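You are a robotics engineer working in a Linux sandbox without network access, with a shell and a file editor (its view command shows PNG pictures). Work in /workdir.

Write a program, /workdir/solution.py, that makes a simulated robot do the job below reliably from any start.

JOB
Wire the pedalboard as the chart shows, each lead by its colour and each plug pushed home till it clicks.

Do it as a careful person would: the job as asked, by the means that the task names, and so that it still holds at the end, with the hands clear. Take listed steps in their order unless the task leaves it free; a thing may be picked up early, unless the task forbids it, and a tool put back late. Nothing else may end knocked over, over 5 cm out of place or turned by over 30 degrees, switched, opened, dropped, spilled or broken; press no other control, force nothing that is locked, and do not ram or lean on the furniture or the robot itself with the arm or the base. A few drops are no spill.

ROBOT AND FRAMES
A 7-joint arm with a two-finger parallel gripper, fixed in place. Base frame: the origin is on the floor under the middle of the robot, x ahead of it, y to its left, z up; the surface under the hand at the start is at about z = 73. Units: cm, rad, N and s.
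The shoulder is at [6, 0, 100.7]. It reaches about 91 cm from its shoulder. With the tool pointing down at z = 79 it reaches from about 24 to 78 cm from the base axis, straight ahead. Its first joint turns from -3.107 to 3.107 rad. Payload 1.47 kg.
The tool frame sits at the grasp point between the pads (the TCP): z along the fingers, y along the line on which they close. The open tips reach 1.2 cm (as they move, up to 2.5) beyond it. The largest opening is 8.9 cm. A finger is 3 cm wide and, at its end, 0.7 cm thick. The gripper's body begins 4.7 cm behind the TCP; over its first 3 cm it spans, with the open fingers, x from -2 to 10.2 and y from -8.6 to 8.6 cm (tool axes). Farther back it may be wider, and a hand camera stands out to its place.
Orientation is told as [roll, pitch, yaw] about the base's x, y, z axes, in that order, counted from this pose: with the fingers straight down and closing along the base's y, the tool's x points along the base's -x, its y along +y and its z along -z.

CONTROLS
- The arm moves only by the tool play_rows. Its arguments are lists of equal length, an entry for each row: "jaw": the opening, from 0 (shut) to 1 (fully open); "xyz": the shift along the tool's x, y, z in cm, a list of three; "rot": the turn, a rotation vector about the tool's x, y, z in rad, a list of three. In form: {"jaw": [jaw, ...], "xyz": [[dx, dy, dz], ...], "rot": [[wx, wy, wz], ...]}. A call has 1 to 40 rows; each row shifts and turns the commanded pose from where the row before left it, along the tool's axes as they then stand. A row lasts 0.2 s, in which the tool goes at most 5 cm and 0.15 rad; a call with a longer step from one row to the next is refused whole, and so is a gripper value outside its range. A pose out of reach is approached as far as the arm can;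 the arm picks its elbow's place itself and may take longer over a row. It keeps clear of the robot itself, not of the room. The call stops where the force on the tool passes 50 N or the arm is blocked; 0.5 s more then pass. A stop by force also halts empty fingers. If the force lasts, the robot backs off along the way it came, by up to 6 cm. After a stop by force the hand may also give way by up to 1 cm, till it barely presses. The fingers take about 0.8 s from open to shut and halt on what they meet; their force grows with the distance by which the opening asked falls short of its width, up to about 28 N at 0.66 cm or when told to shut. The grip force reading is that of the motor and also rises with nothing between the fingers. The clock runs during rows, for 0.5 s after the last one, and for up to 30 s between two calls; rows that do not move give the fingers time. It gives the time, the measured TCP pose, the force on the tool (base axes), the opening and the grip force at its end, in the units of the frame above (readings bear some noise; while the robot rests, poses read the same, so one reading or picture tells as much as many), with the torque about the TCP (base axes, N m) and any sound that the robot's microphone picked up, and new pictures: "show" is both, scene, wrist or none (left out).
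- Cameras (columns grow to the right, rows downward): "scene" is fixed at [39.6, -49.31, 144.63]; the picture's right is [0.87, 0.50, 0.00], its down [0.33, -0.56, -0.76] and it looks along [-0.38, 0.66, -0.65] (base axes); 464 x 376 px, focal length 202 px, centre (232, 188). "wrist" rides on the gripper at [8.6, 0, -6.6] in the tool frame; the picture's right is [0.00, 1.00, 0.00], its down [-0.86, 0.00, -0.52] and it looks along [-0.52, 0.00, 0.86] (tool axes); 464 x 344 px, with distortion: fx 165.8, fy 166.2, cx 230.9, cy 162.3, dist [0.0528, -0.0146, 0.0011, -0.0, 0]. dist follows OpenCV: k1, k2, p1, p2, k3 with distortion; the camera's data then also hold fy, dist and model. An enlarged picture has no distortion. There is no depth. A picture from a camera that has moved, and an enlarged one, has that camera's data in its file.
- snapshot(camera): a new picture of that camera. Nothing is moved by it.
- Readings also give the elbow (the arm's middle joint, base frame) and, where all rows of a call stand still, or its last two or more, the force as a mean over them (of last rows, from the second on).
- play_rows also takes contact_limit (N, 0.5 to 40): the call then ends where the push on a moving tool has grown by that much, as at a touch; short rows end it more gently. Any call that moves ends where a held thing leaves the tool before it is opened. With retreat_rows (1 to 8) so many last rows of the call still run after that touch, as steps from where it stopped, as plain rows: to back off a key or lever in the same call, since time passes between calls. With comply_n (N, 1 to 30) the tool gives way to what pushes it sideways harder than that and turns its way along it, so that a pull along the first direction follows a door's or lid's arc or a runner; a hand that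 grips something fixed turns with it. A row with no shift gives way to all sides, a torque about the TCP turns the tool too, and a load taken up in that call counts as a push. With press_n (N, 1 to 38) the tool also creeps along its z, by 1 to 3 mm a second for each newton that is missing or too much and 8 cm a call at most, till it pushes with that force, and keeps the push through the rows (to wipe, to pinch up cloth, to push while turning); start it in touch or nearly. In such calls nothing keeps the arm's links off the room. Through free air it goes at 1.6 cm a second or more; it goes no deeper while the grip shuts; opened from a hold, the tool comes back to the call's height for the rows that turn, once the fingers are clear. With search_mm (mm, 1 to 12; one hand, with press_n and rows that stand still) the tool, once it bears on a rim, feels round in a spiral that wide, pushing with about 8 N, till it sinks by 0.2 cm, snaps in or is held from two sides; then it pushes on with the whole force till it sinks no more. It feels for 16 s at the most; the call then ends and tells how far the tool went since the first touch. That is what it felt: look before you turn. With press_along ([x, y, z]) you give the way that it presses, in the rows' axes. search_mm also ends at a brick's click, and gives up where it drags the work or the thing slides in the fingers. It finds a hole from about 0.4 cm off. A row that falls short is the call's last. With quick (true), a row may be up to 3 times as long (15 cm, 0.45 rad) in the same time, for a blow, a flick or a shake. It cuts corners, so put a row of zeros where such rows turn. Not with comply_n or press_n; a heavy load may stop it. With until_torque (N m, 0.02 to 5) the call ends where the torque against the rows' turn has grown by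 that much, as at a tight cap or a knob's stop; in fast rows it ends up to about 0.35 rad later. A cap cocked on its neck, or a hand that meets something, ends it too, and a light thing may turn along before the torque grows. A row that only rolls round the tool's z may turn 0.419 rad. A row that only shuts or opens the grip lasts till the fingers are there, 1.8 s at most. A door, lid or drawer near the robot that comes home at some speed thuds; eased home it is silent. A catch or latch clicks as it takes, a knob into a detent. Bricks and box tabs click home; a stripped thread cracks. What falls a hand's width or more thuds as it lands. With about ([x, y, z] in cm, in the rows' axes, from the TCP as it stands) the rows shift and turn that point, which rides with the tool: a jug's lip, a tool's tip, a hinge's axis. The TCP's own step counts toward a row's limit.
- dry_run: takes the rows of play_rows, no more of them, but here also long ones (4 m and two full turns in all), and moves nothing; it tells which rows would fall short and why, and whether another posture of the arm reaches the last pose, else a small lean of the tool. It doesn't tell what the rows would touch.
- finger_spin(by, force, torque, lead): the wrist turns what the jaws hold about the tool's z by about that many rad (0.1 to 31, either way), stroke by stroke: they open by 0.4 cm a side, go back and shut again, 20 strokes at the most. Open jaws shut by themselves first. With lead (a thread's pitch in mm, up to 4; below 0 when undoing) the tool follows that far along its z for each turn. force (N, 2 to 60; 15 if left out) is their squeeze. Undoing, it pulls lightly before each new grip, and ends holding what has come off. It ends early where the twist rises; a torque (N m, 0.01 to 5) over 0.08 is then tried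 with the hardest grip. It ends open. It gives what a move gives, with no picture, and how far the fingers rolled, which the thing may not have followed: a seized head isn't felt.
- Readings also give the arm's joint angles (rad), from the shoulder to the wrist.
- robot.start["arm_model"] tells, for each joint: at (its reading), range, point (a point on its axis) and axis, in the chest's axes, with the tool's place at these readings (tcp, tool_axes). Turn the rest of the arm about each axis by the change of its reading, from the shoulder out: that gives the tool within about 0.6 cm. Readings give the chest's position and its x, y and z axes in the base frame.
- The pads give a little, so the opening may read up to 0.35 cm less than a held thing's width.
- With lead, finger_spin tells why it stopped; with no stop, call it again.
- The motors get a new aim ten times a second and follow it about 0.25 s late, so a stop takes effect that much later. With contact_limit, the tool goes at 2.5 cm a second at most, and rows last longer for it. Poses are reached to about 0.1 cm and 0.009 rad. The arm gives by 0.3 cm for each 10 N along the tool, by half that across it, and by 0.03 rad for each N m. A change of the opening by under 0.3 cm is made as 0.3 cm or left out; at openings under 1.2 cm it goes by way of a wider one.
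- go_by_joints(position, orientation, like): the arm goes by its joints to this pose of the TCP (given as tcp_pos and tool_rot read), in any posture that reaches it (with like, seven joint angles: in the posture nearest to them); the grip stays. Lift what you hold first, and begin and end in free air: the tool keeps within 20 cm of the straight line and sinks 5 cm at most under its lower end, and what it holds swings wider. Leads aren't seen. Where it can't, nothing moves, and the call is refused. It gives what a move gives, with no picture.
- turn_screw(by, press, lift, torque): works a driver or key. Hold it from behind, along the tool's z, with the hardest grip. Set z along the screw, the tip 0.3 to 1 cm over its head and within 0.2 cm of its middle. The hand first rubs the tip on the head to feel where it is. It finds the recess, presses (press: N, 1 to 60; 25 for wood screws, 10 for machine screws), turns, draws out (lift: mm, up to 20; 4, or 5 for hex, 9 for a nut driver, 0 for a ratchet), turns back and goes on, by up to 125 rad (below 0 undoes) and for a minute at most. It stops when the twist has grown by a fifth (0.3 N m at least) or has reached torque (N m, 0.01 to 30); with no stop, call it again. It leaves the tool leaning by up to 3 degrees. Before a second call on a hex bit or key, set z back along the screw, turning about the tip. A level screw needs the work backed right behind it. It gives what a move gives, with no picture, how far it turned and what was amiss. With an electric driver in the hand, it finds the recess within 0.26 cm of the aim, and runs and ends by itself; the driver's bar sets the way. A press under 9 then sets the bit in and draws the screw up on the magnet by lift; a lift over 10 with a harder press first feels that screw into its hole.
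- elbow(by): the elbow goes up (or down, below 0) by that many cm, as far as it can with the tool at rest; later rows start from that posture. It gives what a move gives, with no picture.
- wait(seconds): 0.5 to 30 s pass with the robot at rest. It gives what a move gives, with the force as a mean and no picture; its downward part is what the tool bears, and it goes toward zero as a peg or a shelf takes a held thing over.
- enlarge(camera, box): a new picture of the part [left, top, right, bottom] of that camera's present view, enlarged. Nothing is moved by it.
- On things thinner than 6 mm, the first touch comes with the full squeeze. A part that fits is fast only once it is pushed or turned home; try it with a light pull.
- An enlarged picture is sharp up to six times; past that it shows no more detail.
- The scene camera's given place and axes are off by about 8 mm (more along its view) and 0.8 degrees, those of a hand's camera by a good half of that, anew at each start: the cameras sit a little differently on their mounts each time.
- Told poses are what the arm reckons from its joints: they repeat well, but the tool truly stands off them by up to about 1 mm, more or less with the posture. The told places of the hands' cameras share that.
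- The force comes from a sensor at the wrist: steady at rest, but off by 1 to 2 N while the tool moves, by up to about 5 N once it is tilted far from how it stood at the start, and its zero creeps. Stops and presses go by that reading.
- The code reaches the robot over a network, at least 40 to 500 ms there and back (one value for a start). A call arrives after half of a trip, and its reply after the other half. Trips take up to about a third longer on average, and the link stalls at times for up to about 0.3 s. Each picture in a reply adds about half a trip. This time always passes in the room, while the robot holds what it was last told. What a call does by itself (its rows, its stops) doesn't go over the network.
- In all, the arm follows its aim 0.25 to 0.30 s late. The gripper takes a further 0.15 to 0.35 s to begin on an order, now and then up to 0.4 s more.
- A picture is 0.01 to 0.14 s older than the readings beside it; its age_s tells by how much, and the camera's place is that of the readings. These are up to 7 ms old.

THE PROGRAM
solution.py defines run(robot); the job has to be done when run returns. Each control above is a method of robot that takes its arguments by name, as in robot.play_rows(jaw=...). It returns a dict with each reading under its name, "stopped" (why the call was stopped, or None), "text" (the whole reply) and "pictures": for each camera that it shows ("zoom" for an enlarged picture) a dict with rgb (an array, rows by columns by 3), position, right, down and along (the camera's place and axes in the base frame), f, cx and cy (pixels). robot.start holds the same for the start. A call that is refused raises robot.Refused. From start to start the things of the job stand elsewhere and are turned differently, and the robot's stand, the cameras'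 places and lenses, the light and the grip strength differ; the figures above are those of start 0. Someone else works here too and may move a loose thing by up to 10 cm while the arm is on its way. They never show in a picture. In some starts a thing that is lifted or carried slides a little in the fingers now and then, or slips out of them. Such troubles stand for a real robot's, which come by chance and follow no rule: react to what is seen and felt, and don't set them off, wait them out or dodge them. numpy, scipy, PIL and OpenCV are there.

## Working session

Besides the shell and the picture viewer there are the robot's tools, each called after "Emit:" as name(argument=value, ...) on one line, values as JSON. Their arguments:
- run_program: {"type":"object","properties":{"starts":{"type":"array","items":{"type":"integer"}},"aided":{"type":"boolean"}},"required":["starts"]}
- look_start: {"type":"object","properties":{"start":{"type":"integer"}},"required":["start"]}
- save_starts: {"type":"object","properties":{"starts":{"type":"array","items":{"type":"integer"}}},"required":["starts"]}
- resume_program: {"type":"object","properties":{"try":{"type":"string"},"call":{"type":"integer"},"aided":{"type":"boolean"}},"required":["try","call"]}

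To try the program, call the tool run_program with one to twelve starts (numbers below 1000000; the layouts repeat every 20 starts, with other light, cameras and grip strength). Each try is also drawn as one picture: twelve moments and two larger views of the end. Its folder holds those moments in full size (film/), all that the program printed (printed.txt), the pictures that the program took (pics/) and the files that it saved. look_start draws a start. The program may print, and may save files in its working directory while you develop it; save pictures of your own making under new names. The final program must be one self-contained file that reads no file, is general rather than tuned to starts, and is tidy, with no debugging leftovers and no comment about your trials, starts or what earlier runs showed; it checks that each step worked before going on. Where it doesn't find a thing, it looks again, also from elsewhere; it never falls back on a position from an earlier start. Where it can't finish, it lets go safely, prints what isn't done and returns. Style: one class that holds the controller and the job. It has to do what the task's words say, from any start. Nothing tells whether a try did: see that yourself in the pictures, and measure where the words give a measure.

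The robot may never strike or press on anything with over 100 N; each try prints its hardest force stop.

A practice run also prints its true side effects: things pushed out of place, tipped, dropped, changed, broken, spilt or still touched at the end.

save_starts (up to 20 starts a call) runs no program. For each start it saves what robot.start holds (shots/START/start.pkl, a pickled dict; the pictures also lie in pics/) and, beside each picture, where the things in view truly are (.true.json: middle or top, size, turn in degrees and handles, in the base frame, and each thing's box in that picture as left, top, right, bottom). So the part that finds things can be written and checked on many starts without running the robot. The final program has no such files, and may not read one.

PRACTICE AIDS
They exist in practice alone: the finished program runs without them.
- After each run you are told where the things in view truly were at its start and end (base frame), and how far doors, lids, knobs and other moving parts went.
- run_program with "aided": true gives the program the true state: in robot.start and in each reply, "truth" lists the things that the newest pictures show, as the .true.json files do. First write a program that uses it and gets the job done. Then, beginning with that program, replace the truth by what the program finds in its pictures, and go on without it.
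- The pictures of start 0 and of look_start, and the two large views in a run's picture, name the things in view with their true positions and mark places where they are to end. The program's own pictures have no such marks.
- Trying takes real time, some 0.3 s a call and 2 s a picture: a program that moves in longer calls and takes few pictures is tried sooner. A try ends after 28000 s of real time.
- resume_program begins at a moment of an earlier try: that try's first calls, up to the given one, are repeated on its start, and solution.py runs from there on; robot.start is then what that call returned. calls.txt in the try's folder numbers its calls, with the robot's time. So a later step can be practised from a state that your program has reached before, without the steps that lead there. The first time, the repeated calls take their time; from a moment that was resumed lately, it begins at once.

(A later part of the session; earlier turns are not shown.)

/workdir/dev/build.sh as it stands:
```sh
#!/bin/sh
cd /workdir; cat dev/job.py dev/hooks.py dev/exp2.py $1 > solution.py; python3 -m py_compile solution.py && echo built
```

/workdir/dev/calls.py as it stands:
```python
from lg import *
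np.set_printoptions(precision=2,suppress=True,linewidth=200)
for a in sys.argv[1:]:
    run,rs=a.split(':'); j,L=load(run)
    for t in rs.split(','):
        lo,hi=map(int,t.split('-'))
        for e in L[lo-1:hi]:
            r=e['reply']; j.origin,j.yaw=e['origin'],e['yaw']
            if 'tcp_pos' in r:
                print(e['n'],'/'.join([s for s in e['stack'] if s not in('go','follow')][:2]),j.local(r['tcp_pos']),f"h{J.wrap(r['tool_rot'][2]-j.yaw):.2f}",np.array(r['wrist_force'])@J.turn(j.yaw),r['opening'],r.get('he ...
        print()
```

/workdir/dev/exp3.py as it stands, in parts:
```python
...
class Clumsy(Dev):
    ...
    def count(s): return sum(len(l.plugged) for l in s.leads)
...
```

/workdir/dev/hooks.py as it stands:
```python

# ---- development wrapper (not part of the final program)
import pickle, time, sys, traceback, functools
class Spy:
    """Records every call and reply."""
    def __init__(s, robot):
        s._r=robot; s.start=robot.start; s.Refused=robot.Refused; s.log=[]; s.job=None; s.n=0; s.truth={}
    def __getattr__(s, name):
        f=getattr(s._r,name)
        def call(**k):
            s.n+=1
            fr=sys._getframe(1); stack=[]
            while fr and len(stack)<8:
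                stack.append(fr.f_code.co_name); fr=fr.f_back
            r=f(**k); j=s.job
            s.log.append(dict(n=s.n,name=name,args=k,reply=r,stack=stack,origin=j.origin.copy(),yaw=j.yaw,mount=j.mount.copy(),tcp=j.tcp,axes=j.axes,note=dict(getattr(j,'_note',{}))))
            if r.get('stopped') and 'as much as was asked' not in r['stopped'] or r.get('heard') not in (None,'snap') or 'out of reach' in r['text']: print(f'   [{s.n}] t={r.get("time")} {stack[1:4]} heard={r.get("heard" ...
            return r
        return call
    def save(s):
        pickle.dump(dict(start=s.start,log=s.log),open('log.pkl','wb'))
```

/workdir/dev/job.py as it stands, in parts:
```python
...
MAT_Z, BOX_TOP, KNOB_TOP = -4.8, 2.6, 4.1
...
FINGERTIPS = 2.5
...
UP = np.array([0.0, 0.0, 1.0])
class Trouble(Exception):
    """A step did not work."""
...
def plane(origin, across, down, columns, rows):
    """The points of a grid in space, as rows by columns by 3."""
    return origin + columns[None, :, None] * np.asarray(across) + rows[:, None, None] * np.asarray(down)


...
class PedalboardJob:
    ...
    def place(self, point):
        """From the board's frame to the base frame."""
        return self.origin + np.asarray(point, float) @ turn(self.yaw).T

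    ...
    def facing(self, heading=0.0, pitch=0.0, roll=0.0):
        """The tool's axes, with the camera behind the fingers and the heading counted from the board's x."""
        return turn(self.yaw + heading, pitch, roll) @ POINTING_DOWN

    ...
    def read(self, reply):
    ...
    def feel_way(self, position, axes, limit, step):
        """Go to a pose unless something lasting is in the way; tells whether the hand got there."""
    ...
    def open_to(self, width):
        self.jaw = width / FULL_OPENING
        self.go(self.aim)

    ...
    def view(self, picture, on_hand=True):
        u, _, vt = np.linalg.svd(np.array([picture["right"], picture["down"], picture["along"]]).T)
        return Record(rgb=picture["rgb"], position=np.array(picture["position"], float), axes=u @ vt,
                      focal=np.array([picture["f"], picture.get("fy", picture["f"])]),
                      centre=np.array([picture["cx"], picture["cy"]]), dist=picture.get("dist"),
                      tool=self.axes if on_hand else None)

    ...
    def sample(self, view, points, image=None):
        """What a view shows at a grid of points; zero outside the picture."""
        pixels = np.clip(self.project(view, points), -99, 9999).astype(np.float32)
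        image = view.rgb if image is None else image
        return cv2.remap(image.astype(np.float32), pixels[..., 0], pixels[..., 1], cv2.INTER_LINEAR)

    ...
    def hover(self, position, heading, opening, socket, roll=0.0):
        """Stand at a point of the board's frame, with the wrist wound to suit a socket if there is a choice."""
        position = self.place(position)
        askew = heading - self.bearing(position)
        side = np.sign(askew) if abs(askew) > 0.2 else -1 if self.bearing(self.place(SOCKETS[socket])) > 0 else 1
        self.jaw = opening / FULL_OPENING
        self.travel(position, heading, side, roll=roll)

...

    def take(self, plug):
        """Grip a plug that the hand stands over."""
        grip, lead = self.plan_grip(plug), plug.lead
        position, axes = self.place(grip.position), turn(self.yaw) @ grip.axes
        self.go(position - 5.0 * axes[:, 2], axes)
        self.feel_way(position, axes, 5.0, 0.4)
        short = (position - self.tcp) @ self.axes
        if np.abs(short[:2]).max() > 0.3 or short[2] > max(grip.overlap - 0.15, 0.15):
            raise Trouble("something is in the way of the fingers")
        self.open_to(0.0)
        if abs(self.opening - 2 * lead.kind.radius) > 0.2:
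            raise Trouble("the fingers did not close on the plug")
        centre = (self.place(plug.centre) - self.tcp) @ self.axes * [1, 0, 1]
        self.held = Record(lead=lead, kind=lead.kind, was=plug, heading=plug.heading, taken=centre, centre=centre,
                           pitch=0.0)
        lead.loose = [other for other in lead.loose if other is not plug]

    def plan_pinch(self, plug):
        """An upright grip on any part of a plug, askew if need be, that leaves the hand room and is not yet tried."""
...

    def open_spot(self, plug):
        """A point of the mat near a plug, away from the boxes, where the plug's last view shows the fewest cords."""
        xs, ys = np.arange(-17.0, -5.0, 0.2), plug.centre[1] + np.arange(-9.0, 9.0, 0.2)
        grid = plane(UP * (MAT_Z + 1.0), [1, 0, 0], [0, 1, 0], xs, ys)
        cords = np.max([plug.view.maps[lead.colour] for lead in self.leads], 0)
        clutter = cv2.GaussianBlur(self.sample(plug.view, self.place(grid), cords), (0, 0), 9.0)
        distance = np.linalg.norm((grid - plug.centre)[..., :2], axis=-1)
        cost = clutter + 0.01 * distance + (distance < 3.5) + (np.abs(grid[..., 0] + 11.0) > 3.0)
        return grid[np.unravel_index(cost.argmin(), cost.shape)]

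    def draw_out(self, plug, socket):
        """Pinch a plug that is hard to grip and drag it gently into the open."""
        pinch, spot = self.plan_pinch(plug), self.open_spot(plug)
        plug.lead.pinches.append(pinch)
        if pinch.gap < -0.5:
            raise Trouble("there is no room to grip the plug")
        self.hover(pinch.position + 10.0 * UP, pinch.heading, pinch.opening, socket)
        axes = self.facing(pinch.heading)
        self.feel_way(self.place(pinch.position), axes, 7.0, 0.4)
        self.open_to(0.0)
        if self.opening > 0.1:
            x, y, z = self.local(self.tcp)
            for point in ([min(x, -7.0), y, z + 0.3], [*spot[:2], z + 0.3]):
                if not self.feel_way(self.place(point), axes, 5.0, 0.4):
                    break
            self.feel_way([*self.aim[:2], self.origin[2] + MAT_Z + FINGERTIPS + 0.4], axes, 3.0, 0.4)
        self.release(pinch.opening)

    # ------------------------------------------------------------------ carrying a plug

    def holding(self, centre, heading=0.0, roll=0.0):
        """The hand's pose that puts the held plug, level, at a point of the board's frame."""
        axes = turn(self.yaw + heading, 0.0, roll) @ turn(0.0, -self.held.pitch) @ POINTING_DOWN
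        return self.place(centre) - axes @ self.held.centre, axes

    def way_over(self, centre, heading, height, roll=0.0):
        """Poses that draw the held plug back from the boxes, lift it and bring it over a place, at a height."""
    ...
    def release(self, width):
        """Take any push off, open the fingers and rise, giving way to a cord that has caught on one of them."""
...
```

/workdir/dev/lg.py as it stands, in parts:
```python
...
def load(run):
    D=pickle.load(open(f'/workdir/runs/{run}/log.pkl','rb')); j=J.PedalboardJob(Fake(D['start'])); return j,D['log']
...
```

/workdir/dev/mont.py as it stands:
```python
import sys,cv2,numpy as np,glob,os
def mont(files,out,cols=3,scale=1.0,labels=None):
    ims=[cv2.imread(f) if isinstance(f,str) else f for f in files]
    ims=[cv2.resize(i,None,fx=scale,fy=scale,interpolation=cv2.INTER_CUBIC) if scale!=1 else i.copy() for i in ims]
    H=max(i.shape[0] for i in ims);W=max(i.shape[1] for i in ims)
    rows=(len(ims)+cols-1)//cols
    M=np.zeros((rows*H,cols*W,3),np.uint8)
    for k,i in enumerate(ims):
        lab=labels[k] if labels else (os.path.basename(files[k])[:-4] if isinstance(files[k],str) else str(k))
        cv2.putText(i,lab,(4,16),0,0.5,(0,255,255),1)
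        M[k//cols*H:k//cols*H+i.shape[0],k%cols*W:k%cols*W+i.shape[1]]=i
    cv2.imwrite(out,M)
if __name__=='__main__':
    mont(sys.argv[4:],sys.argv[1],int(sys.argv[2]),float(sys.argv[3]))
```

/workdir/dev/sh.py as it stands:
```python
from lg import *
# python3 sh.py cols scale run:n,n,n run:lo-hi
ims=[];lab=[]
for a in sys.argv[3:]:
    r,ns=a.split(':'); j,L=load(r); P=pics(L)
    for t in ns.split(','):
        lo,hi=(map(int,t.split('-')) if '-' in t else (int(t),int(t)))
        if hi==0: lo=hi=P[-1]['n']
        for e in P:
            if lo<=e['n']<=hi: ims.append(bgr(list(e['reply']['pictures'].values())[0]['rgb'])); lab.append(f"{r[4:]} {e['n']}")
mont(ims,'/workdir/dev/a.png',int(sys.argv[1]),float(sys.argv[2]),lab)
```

```bash
cd /workdir; grep -vE 'refound|survey|ring |seats|carry| slide |drawn into' runs/019_start0/dev.txt | grep -A200 'DROP red' | grep -E 'DROP|red|yellow|pinch|dragged|put back|False' | cut -c1-150 | head -50
```

```text
[173 t=346]   DROP red 0 [-6.91 12.96  5.01] 0.0
red lead: the plug slipped out of the fingers
[201 t=404] fit red [-6.44 17.24] h0.13 s0.84 | dz0.27 p-0.00 s0.94 err [-0.02 -0.05 -0.02] 0
[222 t=437]   rock True 0.01 [-0.75  0.05 -0.03] [-18.88  -0.14   5.1 ] -> [-5.15  2.5  -1.9 ] False
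[235 t=466] fit red [-4.51 11.6 ] h0.39 s0.81 | dz0.26 p0.01 s0.90 err [-0.   -0.03 -0.02] 0
[235 t=466]   pinch [-4.51 11.6  -4.13] 0.39 0.0 -> [-8.53  9.81 -2.25] h0.50 o2.2 gap 0.47 spot [-8.  16.8 -3.8]
[244 t=486]   dragged to [-8.15 16.84 -2.  ] open 0.4
[267 t=532] fit red [-3.36 18.01] h0.75 s0.86 | dz0.21 p0.01 s0.93 err [ 0.08 -0.08 -0.01] 0
[267 t=532]   pinch [-3.36 18.01 -4.13] 0.75 0.0 -> [-8.62 14.41 -2.25] h-0.25 o3.8 gap 0.26 spot [-8.   20.21 -3.8 ]
[275 t=554]   dragged to [-8.34 15.49 -1.87] open 0.43
[302 t=610] fit red [-3.07 17.75] h0.79 s0.76 | dz0.34 p0.12 s0.92 err [ 0.08 -0.01 -0.02] -8
[302 t=610]   pinch [-3.07 17.75 -4.13] 0.79 0.0 -> [-7.43 14.75 -2.25] h-1.25 o2.2 gap 0.21 spot [-8.   19.55 -3.8 ]
[312 t=634]   dragged to [-6.59 15.51 -1.64] open 0.37
[338 t=689] fit red [-2.46 17.81] h1.03 s0.88 | dz0.12 p-0.00 s0.93 err [-0.02 -0.15 -0.03] 0
[338 t=689]   pinch [-2.46 17.81 -4.13] 1.03 0.0 -> [-5.41 12.93 -2.25] h0.00 o2.2 gap 0.17 spot [-8.   18.61 -3.8 ]
[349 t=714]   dragged to [-5.93 13.05 -1.38] open 1.08
[375 t=769] fit red [-2.51 17.59] h1.02 s0.88 | dz0.16 p0.00 s0.93 err [ 0.08 -0.1  -0.02] 0
[375 t=769]   pinch [-2.51 17.59 -4.13] 1.02 0.0 -> [-6.61 12.75 -2.25] h0.00 o2.2 gap 0.05 spot [-8.   18.39 -3.8 ]
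[383 t=791]   dragged to [-6.55 12.94 -1.66] open 0.37
[409 t=846] fit red [-2.49 17.49] h1.03 s0.90 | dz0.14 p-0.00 s0.93 err [-0.06 -0.06 -0.02] 0
[409 t=846]   pinch [-2.49 17.49 -4.13] 1.03 0.0 -> [-4.01 17.29 -2.25] h-0.25 o3.8 gap -0.34 spot [-8.   18.09 -3.8 ]
[423 t=875]   dragged to [-8.01 18.1  -1.38] open 3.32
[449 t=932] fit red [-6.25 17.58] h1.18 s0.89 | dz0.13 p0.02 s0.95 err [-0.01 -0.03 -0.02] 0
[593 t=1179] fit yellow [-17.37  22.67] h-1.57 s0.88 | dz0.11 p-0.01 s0.90 err [ 0.02 -0.06  0.06] 0
[601 t=1197]   DROP yellow 0 [-4.98 15.99  5.09] -0.0
yellow lead: the plug slipped out of the fingers
[628 t=1238] fit yellow [-12.26  20.42] h1.03 s0.88 | dz0.24 p-0.05 s0.92 err [-0.06 -0.1   0.05] 0
[654 t=1278] fit yellow [-4.43 15.17] h0.55 s0.85 | dz0.11 p-0.03 s0.87 err [ 0.01 -0.07  0.05] 0
[654 t=1278]   pinch [-4.43 15.17 -4.25] 0.55 0.0 -> [-6.9  13.16 -2.25] h0.00 o3.8 gap -0.16 spot [-8.   19.77 -3.8 ]
[666 t=1305]   dragged to [-6.82 13.68 -1.74] open 2.6
[693 t=1353] fit yellow [-3.19 15.06] h2.98 s0.21 | dz4.59 p1.06 s0.37 err [-2.67  0.2   0.18] -2
yellow lead: the plug is not clearly seen
[715 t=1388] fit yellow [-5.31 15.18] h2.89 s0.39 | dz-0.22 p0.15 s0.42 err [-3.39  0.05 -0.05] 0
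yellow lead: the plug is not clearly seen
[737 t=1422] fit yellow [-5.29 15.18] h2.89 s0.40 | dz-0.16 p0.10 s0.41 err [-3.39  0.04 -0.04] 0
yellow lead: the plug is not clearly seen
[759 t=1456] fit yellow [-5.31 15.18] h2.91 s0.39 | dz-0.13 p0.10 s0.40 err [-3.4   0.03 -0.05] 0
yellow lead: the plug is not clearly seen
[781 t=1490] fit yellow [-5.32 15.18] h2.91 s0.39 | dz-0.22 p0.23 s0.41 err [-3.4   0.04 -0.05] 0
yellow lead: the plug is not clearly seen
[803 t=1525] fit yellow [-5.28 15.21] h2.90 s0.40 | dz-0.21 p0.15 s0.42 err [-3.37  0.07 -0.05] 0
yellow lead: the plug is not clearly seen
[825 t=1560] fit yellow [-5.27 15.19] h2.88 s0.39 | dz-0.22 p0.17 s0.42 err [-3.37  0.05 -0.05] 0
yellow lead: the plug is not clearly seen
[859 t=1610] fit yellow [-3.17 14.83] h-2.94 s0.14 | dz2.32 p-1.03 s0.42 err [-1.53  0.24  2.34] 0
[859 t=1610]   pinch [-3.47 15.41 -1.93] 3.09 -1.03 -> [-4.94 16.43  0.29] h0.00 o3.8 gap -0.08 spot [-8.   21.01 -3.8 ]
[869 t=1631]   dragged to [-5.73 16.51 -0.75] open 0.25
[896 t=1683] fit yellow [-1.96 16.45] h0.13 s0.69 | dz0.11 p0.10 s0.74 err [ 0.05 -0.07 -0.14] -10
[896 t=1683]   pinch [-1.96 16.45 -4.25] 0.13 0.0 -> [-5.94 17.08 -2.25] h0.00 o3.0 gap -0.11 spot [-8.   20.45 -3.8 ]
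[903 t=1699]   dragged to [-7.94 20.5  -1.9 ] open 0.28
```

```bash
cd /workdir/dev; python3 calls.py 019_start5:219-226 | cut -c1-200;  python3 calls.py 019_start5:1010-1016 | cut -c1-200; python3 calls.py 019_start5:281-303 | cut -c1-150; python3 - <<'EOF'
from lg import *
j,L=load('019_start5')
for n in (223,224,1013,1014): print(L[n-1]['reply']['text'][:700].replace('\n',' | '), '\n')
EOF
python3 sh.py 4 0.8 019_start5:218,280,291,305,1008
```

```text
219 take/take [-8.94 -5.76  2.87] h-0.24 [ 0.14 -0.14 -0.2 ] 1.88   
220 feel_way/take [-8.81 -5.69 -1.49] h-0.24 [ 0.07 -0.21  1.1 ] 1.91  stopped in row 13: F changed by as much as was ask 
221 feel_way/take [-8.83 -5.73 -1.73] h-0.25 [ 0.28 -0.14  2.2 ] 1.88  stopped in row 2: F changed by as much as was aske 
222 feel_way/take [-8.91 -5.77 -1.83] h-0.24 [ 0.5  -0.21  2.  ] 1.91  stopped in row 2: F changed by as much as was aske 
223 feel_way/take [-8.83 -5.73 -1.94] h-0.25 [-0.28 -0.42  6.5 ] 1.88   
224 open_to/take [-8.75 -5.8  -1.34] h-0.25 [-0.35 -1.34  8.4 ] 0.32  stopped in row 1: F passed its limit at 50 N (the  
225 release/release [-8.81 -5.89 -1.34] h-0.25 [ 0.71 -1.27  5.3 ] 0.32   
226 open_to/release [-8.85 -5.91 -1.34] h-0.25 [ 0.42 -0.28  0.  ] 2.0   

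1010 wind_wrist/travel [-9.44  9.76 13.97] h0.01 [-0.07 -0.07  0.2 ] 2.29   
1011 travel/hover [-9.48  9.74  7.8 ] h0.50 [-0.07  0.35  0.3 ] 2.29   
1012 feel_way/draw_out [-9.32  9.75 -1.73] h0.50 [ 1.49 -0.35  3.3 ] 2.29  stopped in row 25: F changed by as much as was ask 
1013 feel_way/draw_out [-9.36  9.75 -1.88] h0.50 [2.4  0.85 8.2 ] 2.29   
1014 open_to/draw_out [-9.43  9.95 -1.3 ] h0.50 [-0.07 -1.49  7.  ] 0.61  stopped in row 1: F passed its limit at 50 N (the  
1015 feel_way/draw_out [-9.52  9.89 -1.28] h0.50 [ 0.36 -1.06  2.9 ] 0.61   
1016 feel_way/draw_out [-9.48 10.35 -1.16] h0.50 [ 0.5  -2.05  4.9 ] 0.55  stopped in row 4: F changed by as much as was aske 

281 take/take [ -8.96 -11.11   2.79] h-0.11 [ 0.35 -0.21  0.  ] 1.91   
282 feel_way/take [ -8.88 -11.18  -2.04] h-0.11 [-0.85 -0.99  3.2 ] 1.97   
283 open_to/take [ -8.81 -10.85  -2.03] h-0.11 [0.84 2.55 2.2 ] 1.04   
285 feel_way/move_held [ -8.91 -11.09  -1.37] h-0.11 [-0.21  0.07 -0.4 ] 1.04   
286 feel_way/move_held [ -8.94 -11.07   5.25] h-0.11 [ 0.14 -0.28  0.  ] 1.04   
287 feel_way/move_held [-6.76 -5.49  5.21] h0.00 [ 0.   -0.99  0.  ] 1.04   
288 feel_way/move_held [-4.15 -5.54  5.2 ] h0.00 [ 0.   -0.42  0.2 ] 1.04   
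289 feel_way/move_held [-4.16 -5.54  4.88] h0.00 [ 0.35 -0.35 -0.1 ] 1.04  stopped in row 1: the held thing left the tool; the commanded pose is  
290 feel_way/move_held [-4.18 -5.49  2.23] h0.00 [ 0.21 -0.35  0.  ] 1.04   
292 push_home/push_home [-3.6  -5.48  2.23] h0.00 [-1.06 -0.21 -0.2 ] 1.04   
293 push_home/push_home [-3.06 -5.45  2.26] h0.00 [-0.14 -0.42 -0.3 ] 1.04   
294 push_home/push_home [-2.56 -5.36  2.3 ] h0.01 [-5.37  0.28  3.8 ] 1.07   
295 push_home/push_home [-2.32 -5.34  2.25] h0.01 [-8.48 -0.29  3.6 ] 1.07   
296 push_home/push_home [-2.23 -5.35  2.11] h0.01 [-11.17  -0.58   2.3 ] 1.04   
297 push_home/push_home [-2.13 -5.35  2.05] h0.01 [-14.35  -0.94   3.1 ] 1.07   
298 push_home/push_home [-2.09 -5.35  1.95] h0.01 [-16.47  -1.65   3.8 ] 1.04   
299 push_home/push_home [-1.89 -5.35  1.83] h0.01 [-16.05  -1.22   1.2 ] 1.07   
300 push_home/push_home [-1.87 -5.3   1.82] h0.01 [-0.92 -0.21  0.  ] 1.04  stopped in row 1: the held thing left the tool; the commanded pose is  
301 push_home/push_home [-1.87 -5.3   1.82] h0.01 [-0.35  0.21 -0.1 ] 1.04   
302 feel_way/push_home [-2.71 -5.43  1.94] h0.00 [-0.07 -0.5   0.  ] 1.04  stopped in row 4: F changed by as much as was aske 
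303 feel_way/push_home [-4.16 -5.34  2.17] h-0.00 [ 0.07 -0.35  0.  ] 1.04   

time: 488.8 | tcp_pos: [34.15, 38.28, 76.92] | tool_rot: [-0.005, -0.005, 0.534] | wrist_force: [0.1, -0.5, 6.5] | torque: [-0.06, 0.02, 0.0] | opening: 1.88 | grasp_force: 0.0 | joint angles: [0.571, 0.377, 0.361, 2.222, -0.253, 0.578, -2.555] | elbow: [17.89, 9.8, 126.1] | joints allow a turn about the tool's z of: [6.283, -1.047] | chest position: [0.01, -0.03, 100.69] | chest axes: [[1.0, 0.0, 0.0001], [0.0, 1.0, 0.0001], [-0.0001, -0.0001, 1.0]] 

time: 490.4 | tcp_pos: [34.26, 38.29, 77.52] | tool_rot: [0.0, -0.01, 0.534] | wrist_force: [0.7, -1.2, 8.4] | mean force: [-1.32, -1.32, 10.18] | torque: [-0.09, 0.05, 0.01] | opening: 0.32 | grasp_force: 6.9 | joint angles: [0.562, 0.361, 0.368, 2.225, -0.243, 0.581, -2.564] | elbow: [17.61, 9.6, 126.4] | joints allow a turn about the tool's z of: [6.283, -1.047] | chest position: [0.01, -0.03, 100.69] | chest axes: [[1.0, 0.0, 0.0001], [0.0, 1.0, 0.0001], [-0.0001, -0.0001, 1.0]] | stops so far: 1, the hardest at 50 N | stopped in row 1: the force on the tool passed its limit at 50 N (the readings are from after the stop); the commanded pose is now the measured one 

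time: 1970.8 | tcp_pos: [22.97, 49.01, 76.97] | tool_rot: [0.003, 0.0, 1.285] | wrist_force: [1.1, 2.3, 8.2] | torque: [0.03, -0.06, 0.02] | opening: 2.29 | grasp_force: 0.0 | joint angles: [0.682, 0.546, 0.578, 2.026, -0.454, 0.696, -2.878] | elbow: [18.91, 14.21, 123.53] | joints allow a turn about the tool's z of: [6.283, -0.524] | chest position: [0.02, -0.03, 100.69] | chest axes: [[1.0, 0.0, 0.0], [0.0, 1.0, 0.0001], [0.0, -0.0001, 1.0]] | stops so far: 1, the hardest at 50 N 

time: 1972.1 | tcp_pos: [22.78, 49.1, 77.55] | tool_rot: [-0.003, -0.002, 1.286] | wrist_force: [1.0, -1.1, 7.0] | mean force: [1.58, 1.57, 10.98] | torque: [-0.05, -0.1, 0.01] | opening: 0.61 | grasp_force: 27.5 | joint angles: [0.684, 0.532, 0.583, 2.028, -0.452, 0.707, -2.873] | elbow: [18.61, 14.0, 123.68] | joints allow a turn about the tool's z of: [6.283, -0.524] | chest position: [0.02, -0.03, 100.69] | chest axes: [[1.0, 0.0, 0.0], [0.0, 1.0, 0.0001], [0.0, -0.0001, 1.0]] | stops so far: 2, the hardest at 50 N | stopped in row 1: the force on the tool passed its limit at 50 N (the readings are from after the stop); the commanded pose is now the measured one 
```

View /workdir/dev/a.png

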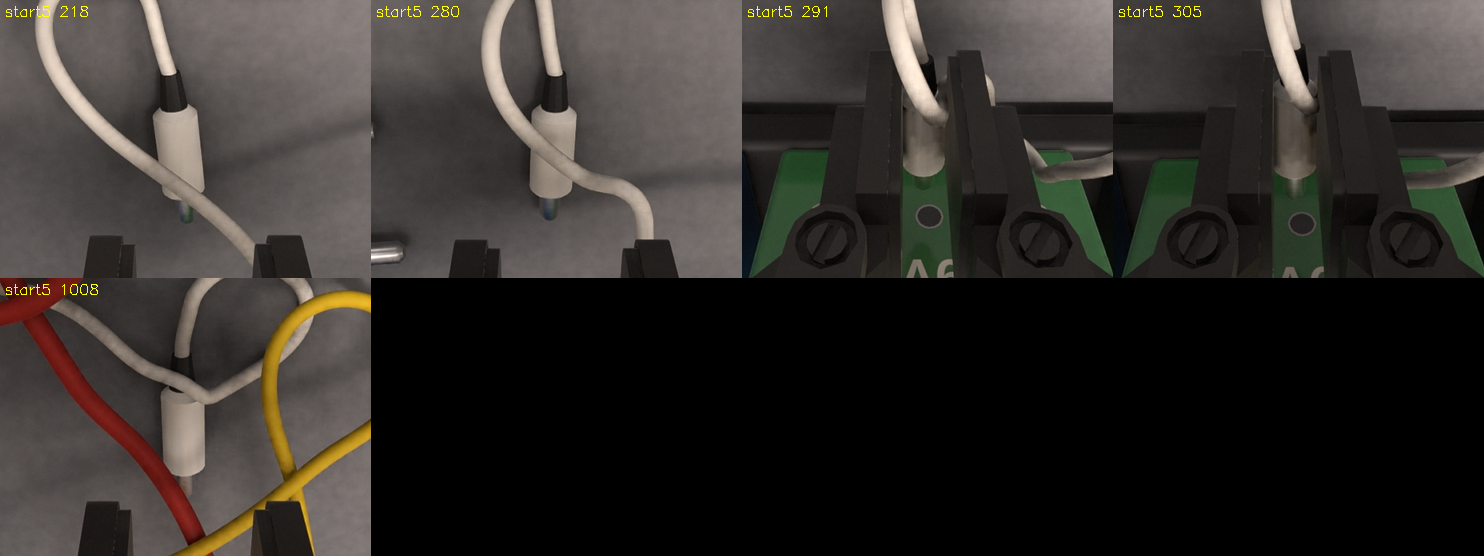

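```bash
cd /workdir/dev; cat > p3.py <<'EOF'
s=open('job.py').read()
def rep(a,b):
    global s
    assert s.count(a)==1,(s.count(a),a)
    s=s.replace(a,b)
def between(a,b,new):
    global s
    i=s.index(a); k=s.index(b,i); s=s[:i]+new+s[k:]
rep('''    def take(self, plug):''','''    def close_on(self, position, axes, leeway):
        """Lower the open fingers and close them, unless they stop so high that they would ride up on the plug."""
        self.feel_way(position, axes, 5.0, 0.4)
        short = (position - self.tcp) @ self.axes
        if np.abs(short[:2]).max() > 0.4 or short[2] > leeway:
            raise Trouble("something is in the way of the fingers")
        self.open_to(0.0)

    def take(self, plug):''')
rep('''        self.feel_way(position, axes, 5.0, 0.4)
        short = (position - self.tcp) @ self.axes
        if np.abs(short[:2]).max() > 0.3 or short[2] > max(grip.overlap - 0.15, 0.15):
            raise Trouble("something is in the way of the fingers")
        self.open_to(0.0)
        if abs(self.opening''','''        self.close_on(position, axes, max(grip.overlap - 0.25, 0.2))
        if abs(self.opening''')
between('    def open_spot(','    # ------------------------------------------------------------------ carrying','''    def open_spot(self, plug):
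        """A point of the mat near a plug, with room for the hand, where the plug's last view shows the fewest cords."""
        nearest = -8.0 + 4.5 * min(np.cos(plug.heading), 0.0)
        xs, ys = nearest + np.arange(-9.0, 3.0, 0.2), plug.centre[1] + np.arange(-9.0, 9.0, 0.2)
        grid = plane(UP * (MAT_Z + 1.0), [1, 0, 0], [0, 1, 0], xs, ys)
        cords = np.max([plug.view.maps[lead.colour] for lead in self.leads], 0)
        clutter = cv2.GaussianBlur(self.sample(plug.view, self.place(grid), cords), (0, 0), 9.0)
        distance = np.linalg.norm((grid - plug.centre)[..., :2], axis=-1)
        cost = clutter + 0.01 * distance + (distance < 3.5) + (xs > nearest) + (xs < nearest - 5.0)
        return grid[np.unravel_index(cost.argmin(), cost.shape)]

    def draw_out(self, plug, socket):
        """Pinch a plug that is hard to grip and drag it gently into the open, first away from the boxes."""
        pinch = self.plan_pinch(plug)
        plug.lead.pinches.append(pinch)
        if pinch.gap < -0.5:
            raise Trouble("there is no room to grip the plug")
        self.hover(pinch.position + 10.0 * UP, pinch.heading, pinch.opening, socket)
        axes, (back, aside, _) = self.facing(pinch.heading), self.open_spot(plug) - plug.centre
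        self.close_on(self.place(pinch.position), axes, 0.25)
        if self.opening > 0.1:
            for shift in ([min(back, 0.0), 0.0, 0.3], [back, aside, 0.3]):
                if not self.feel_way(self.place(pinch.position + shift), axes, 5.0, 0.4):
                    break
            self.feel_way([*self.aim[:2], self.origin[2] + MAT_Z + FINGERTIPS + 0.4], axes, 3.0, 0.4)
        self.release(pinch.opening)

''')
open('job.py','w').write(s)
EOF
python3 p3.py; awk 'length>120' job.py; ./build.sh
```

```text
built
```

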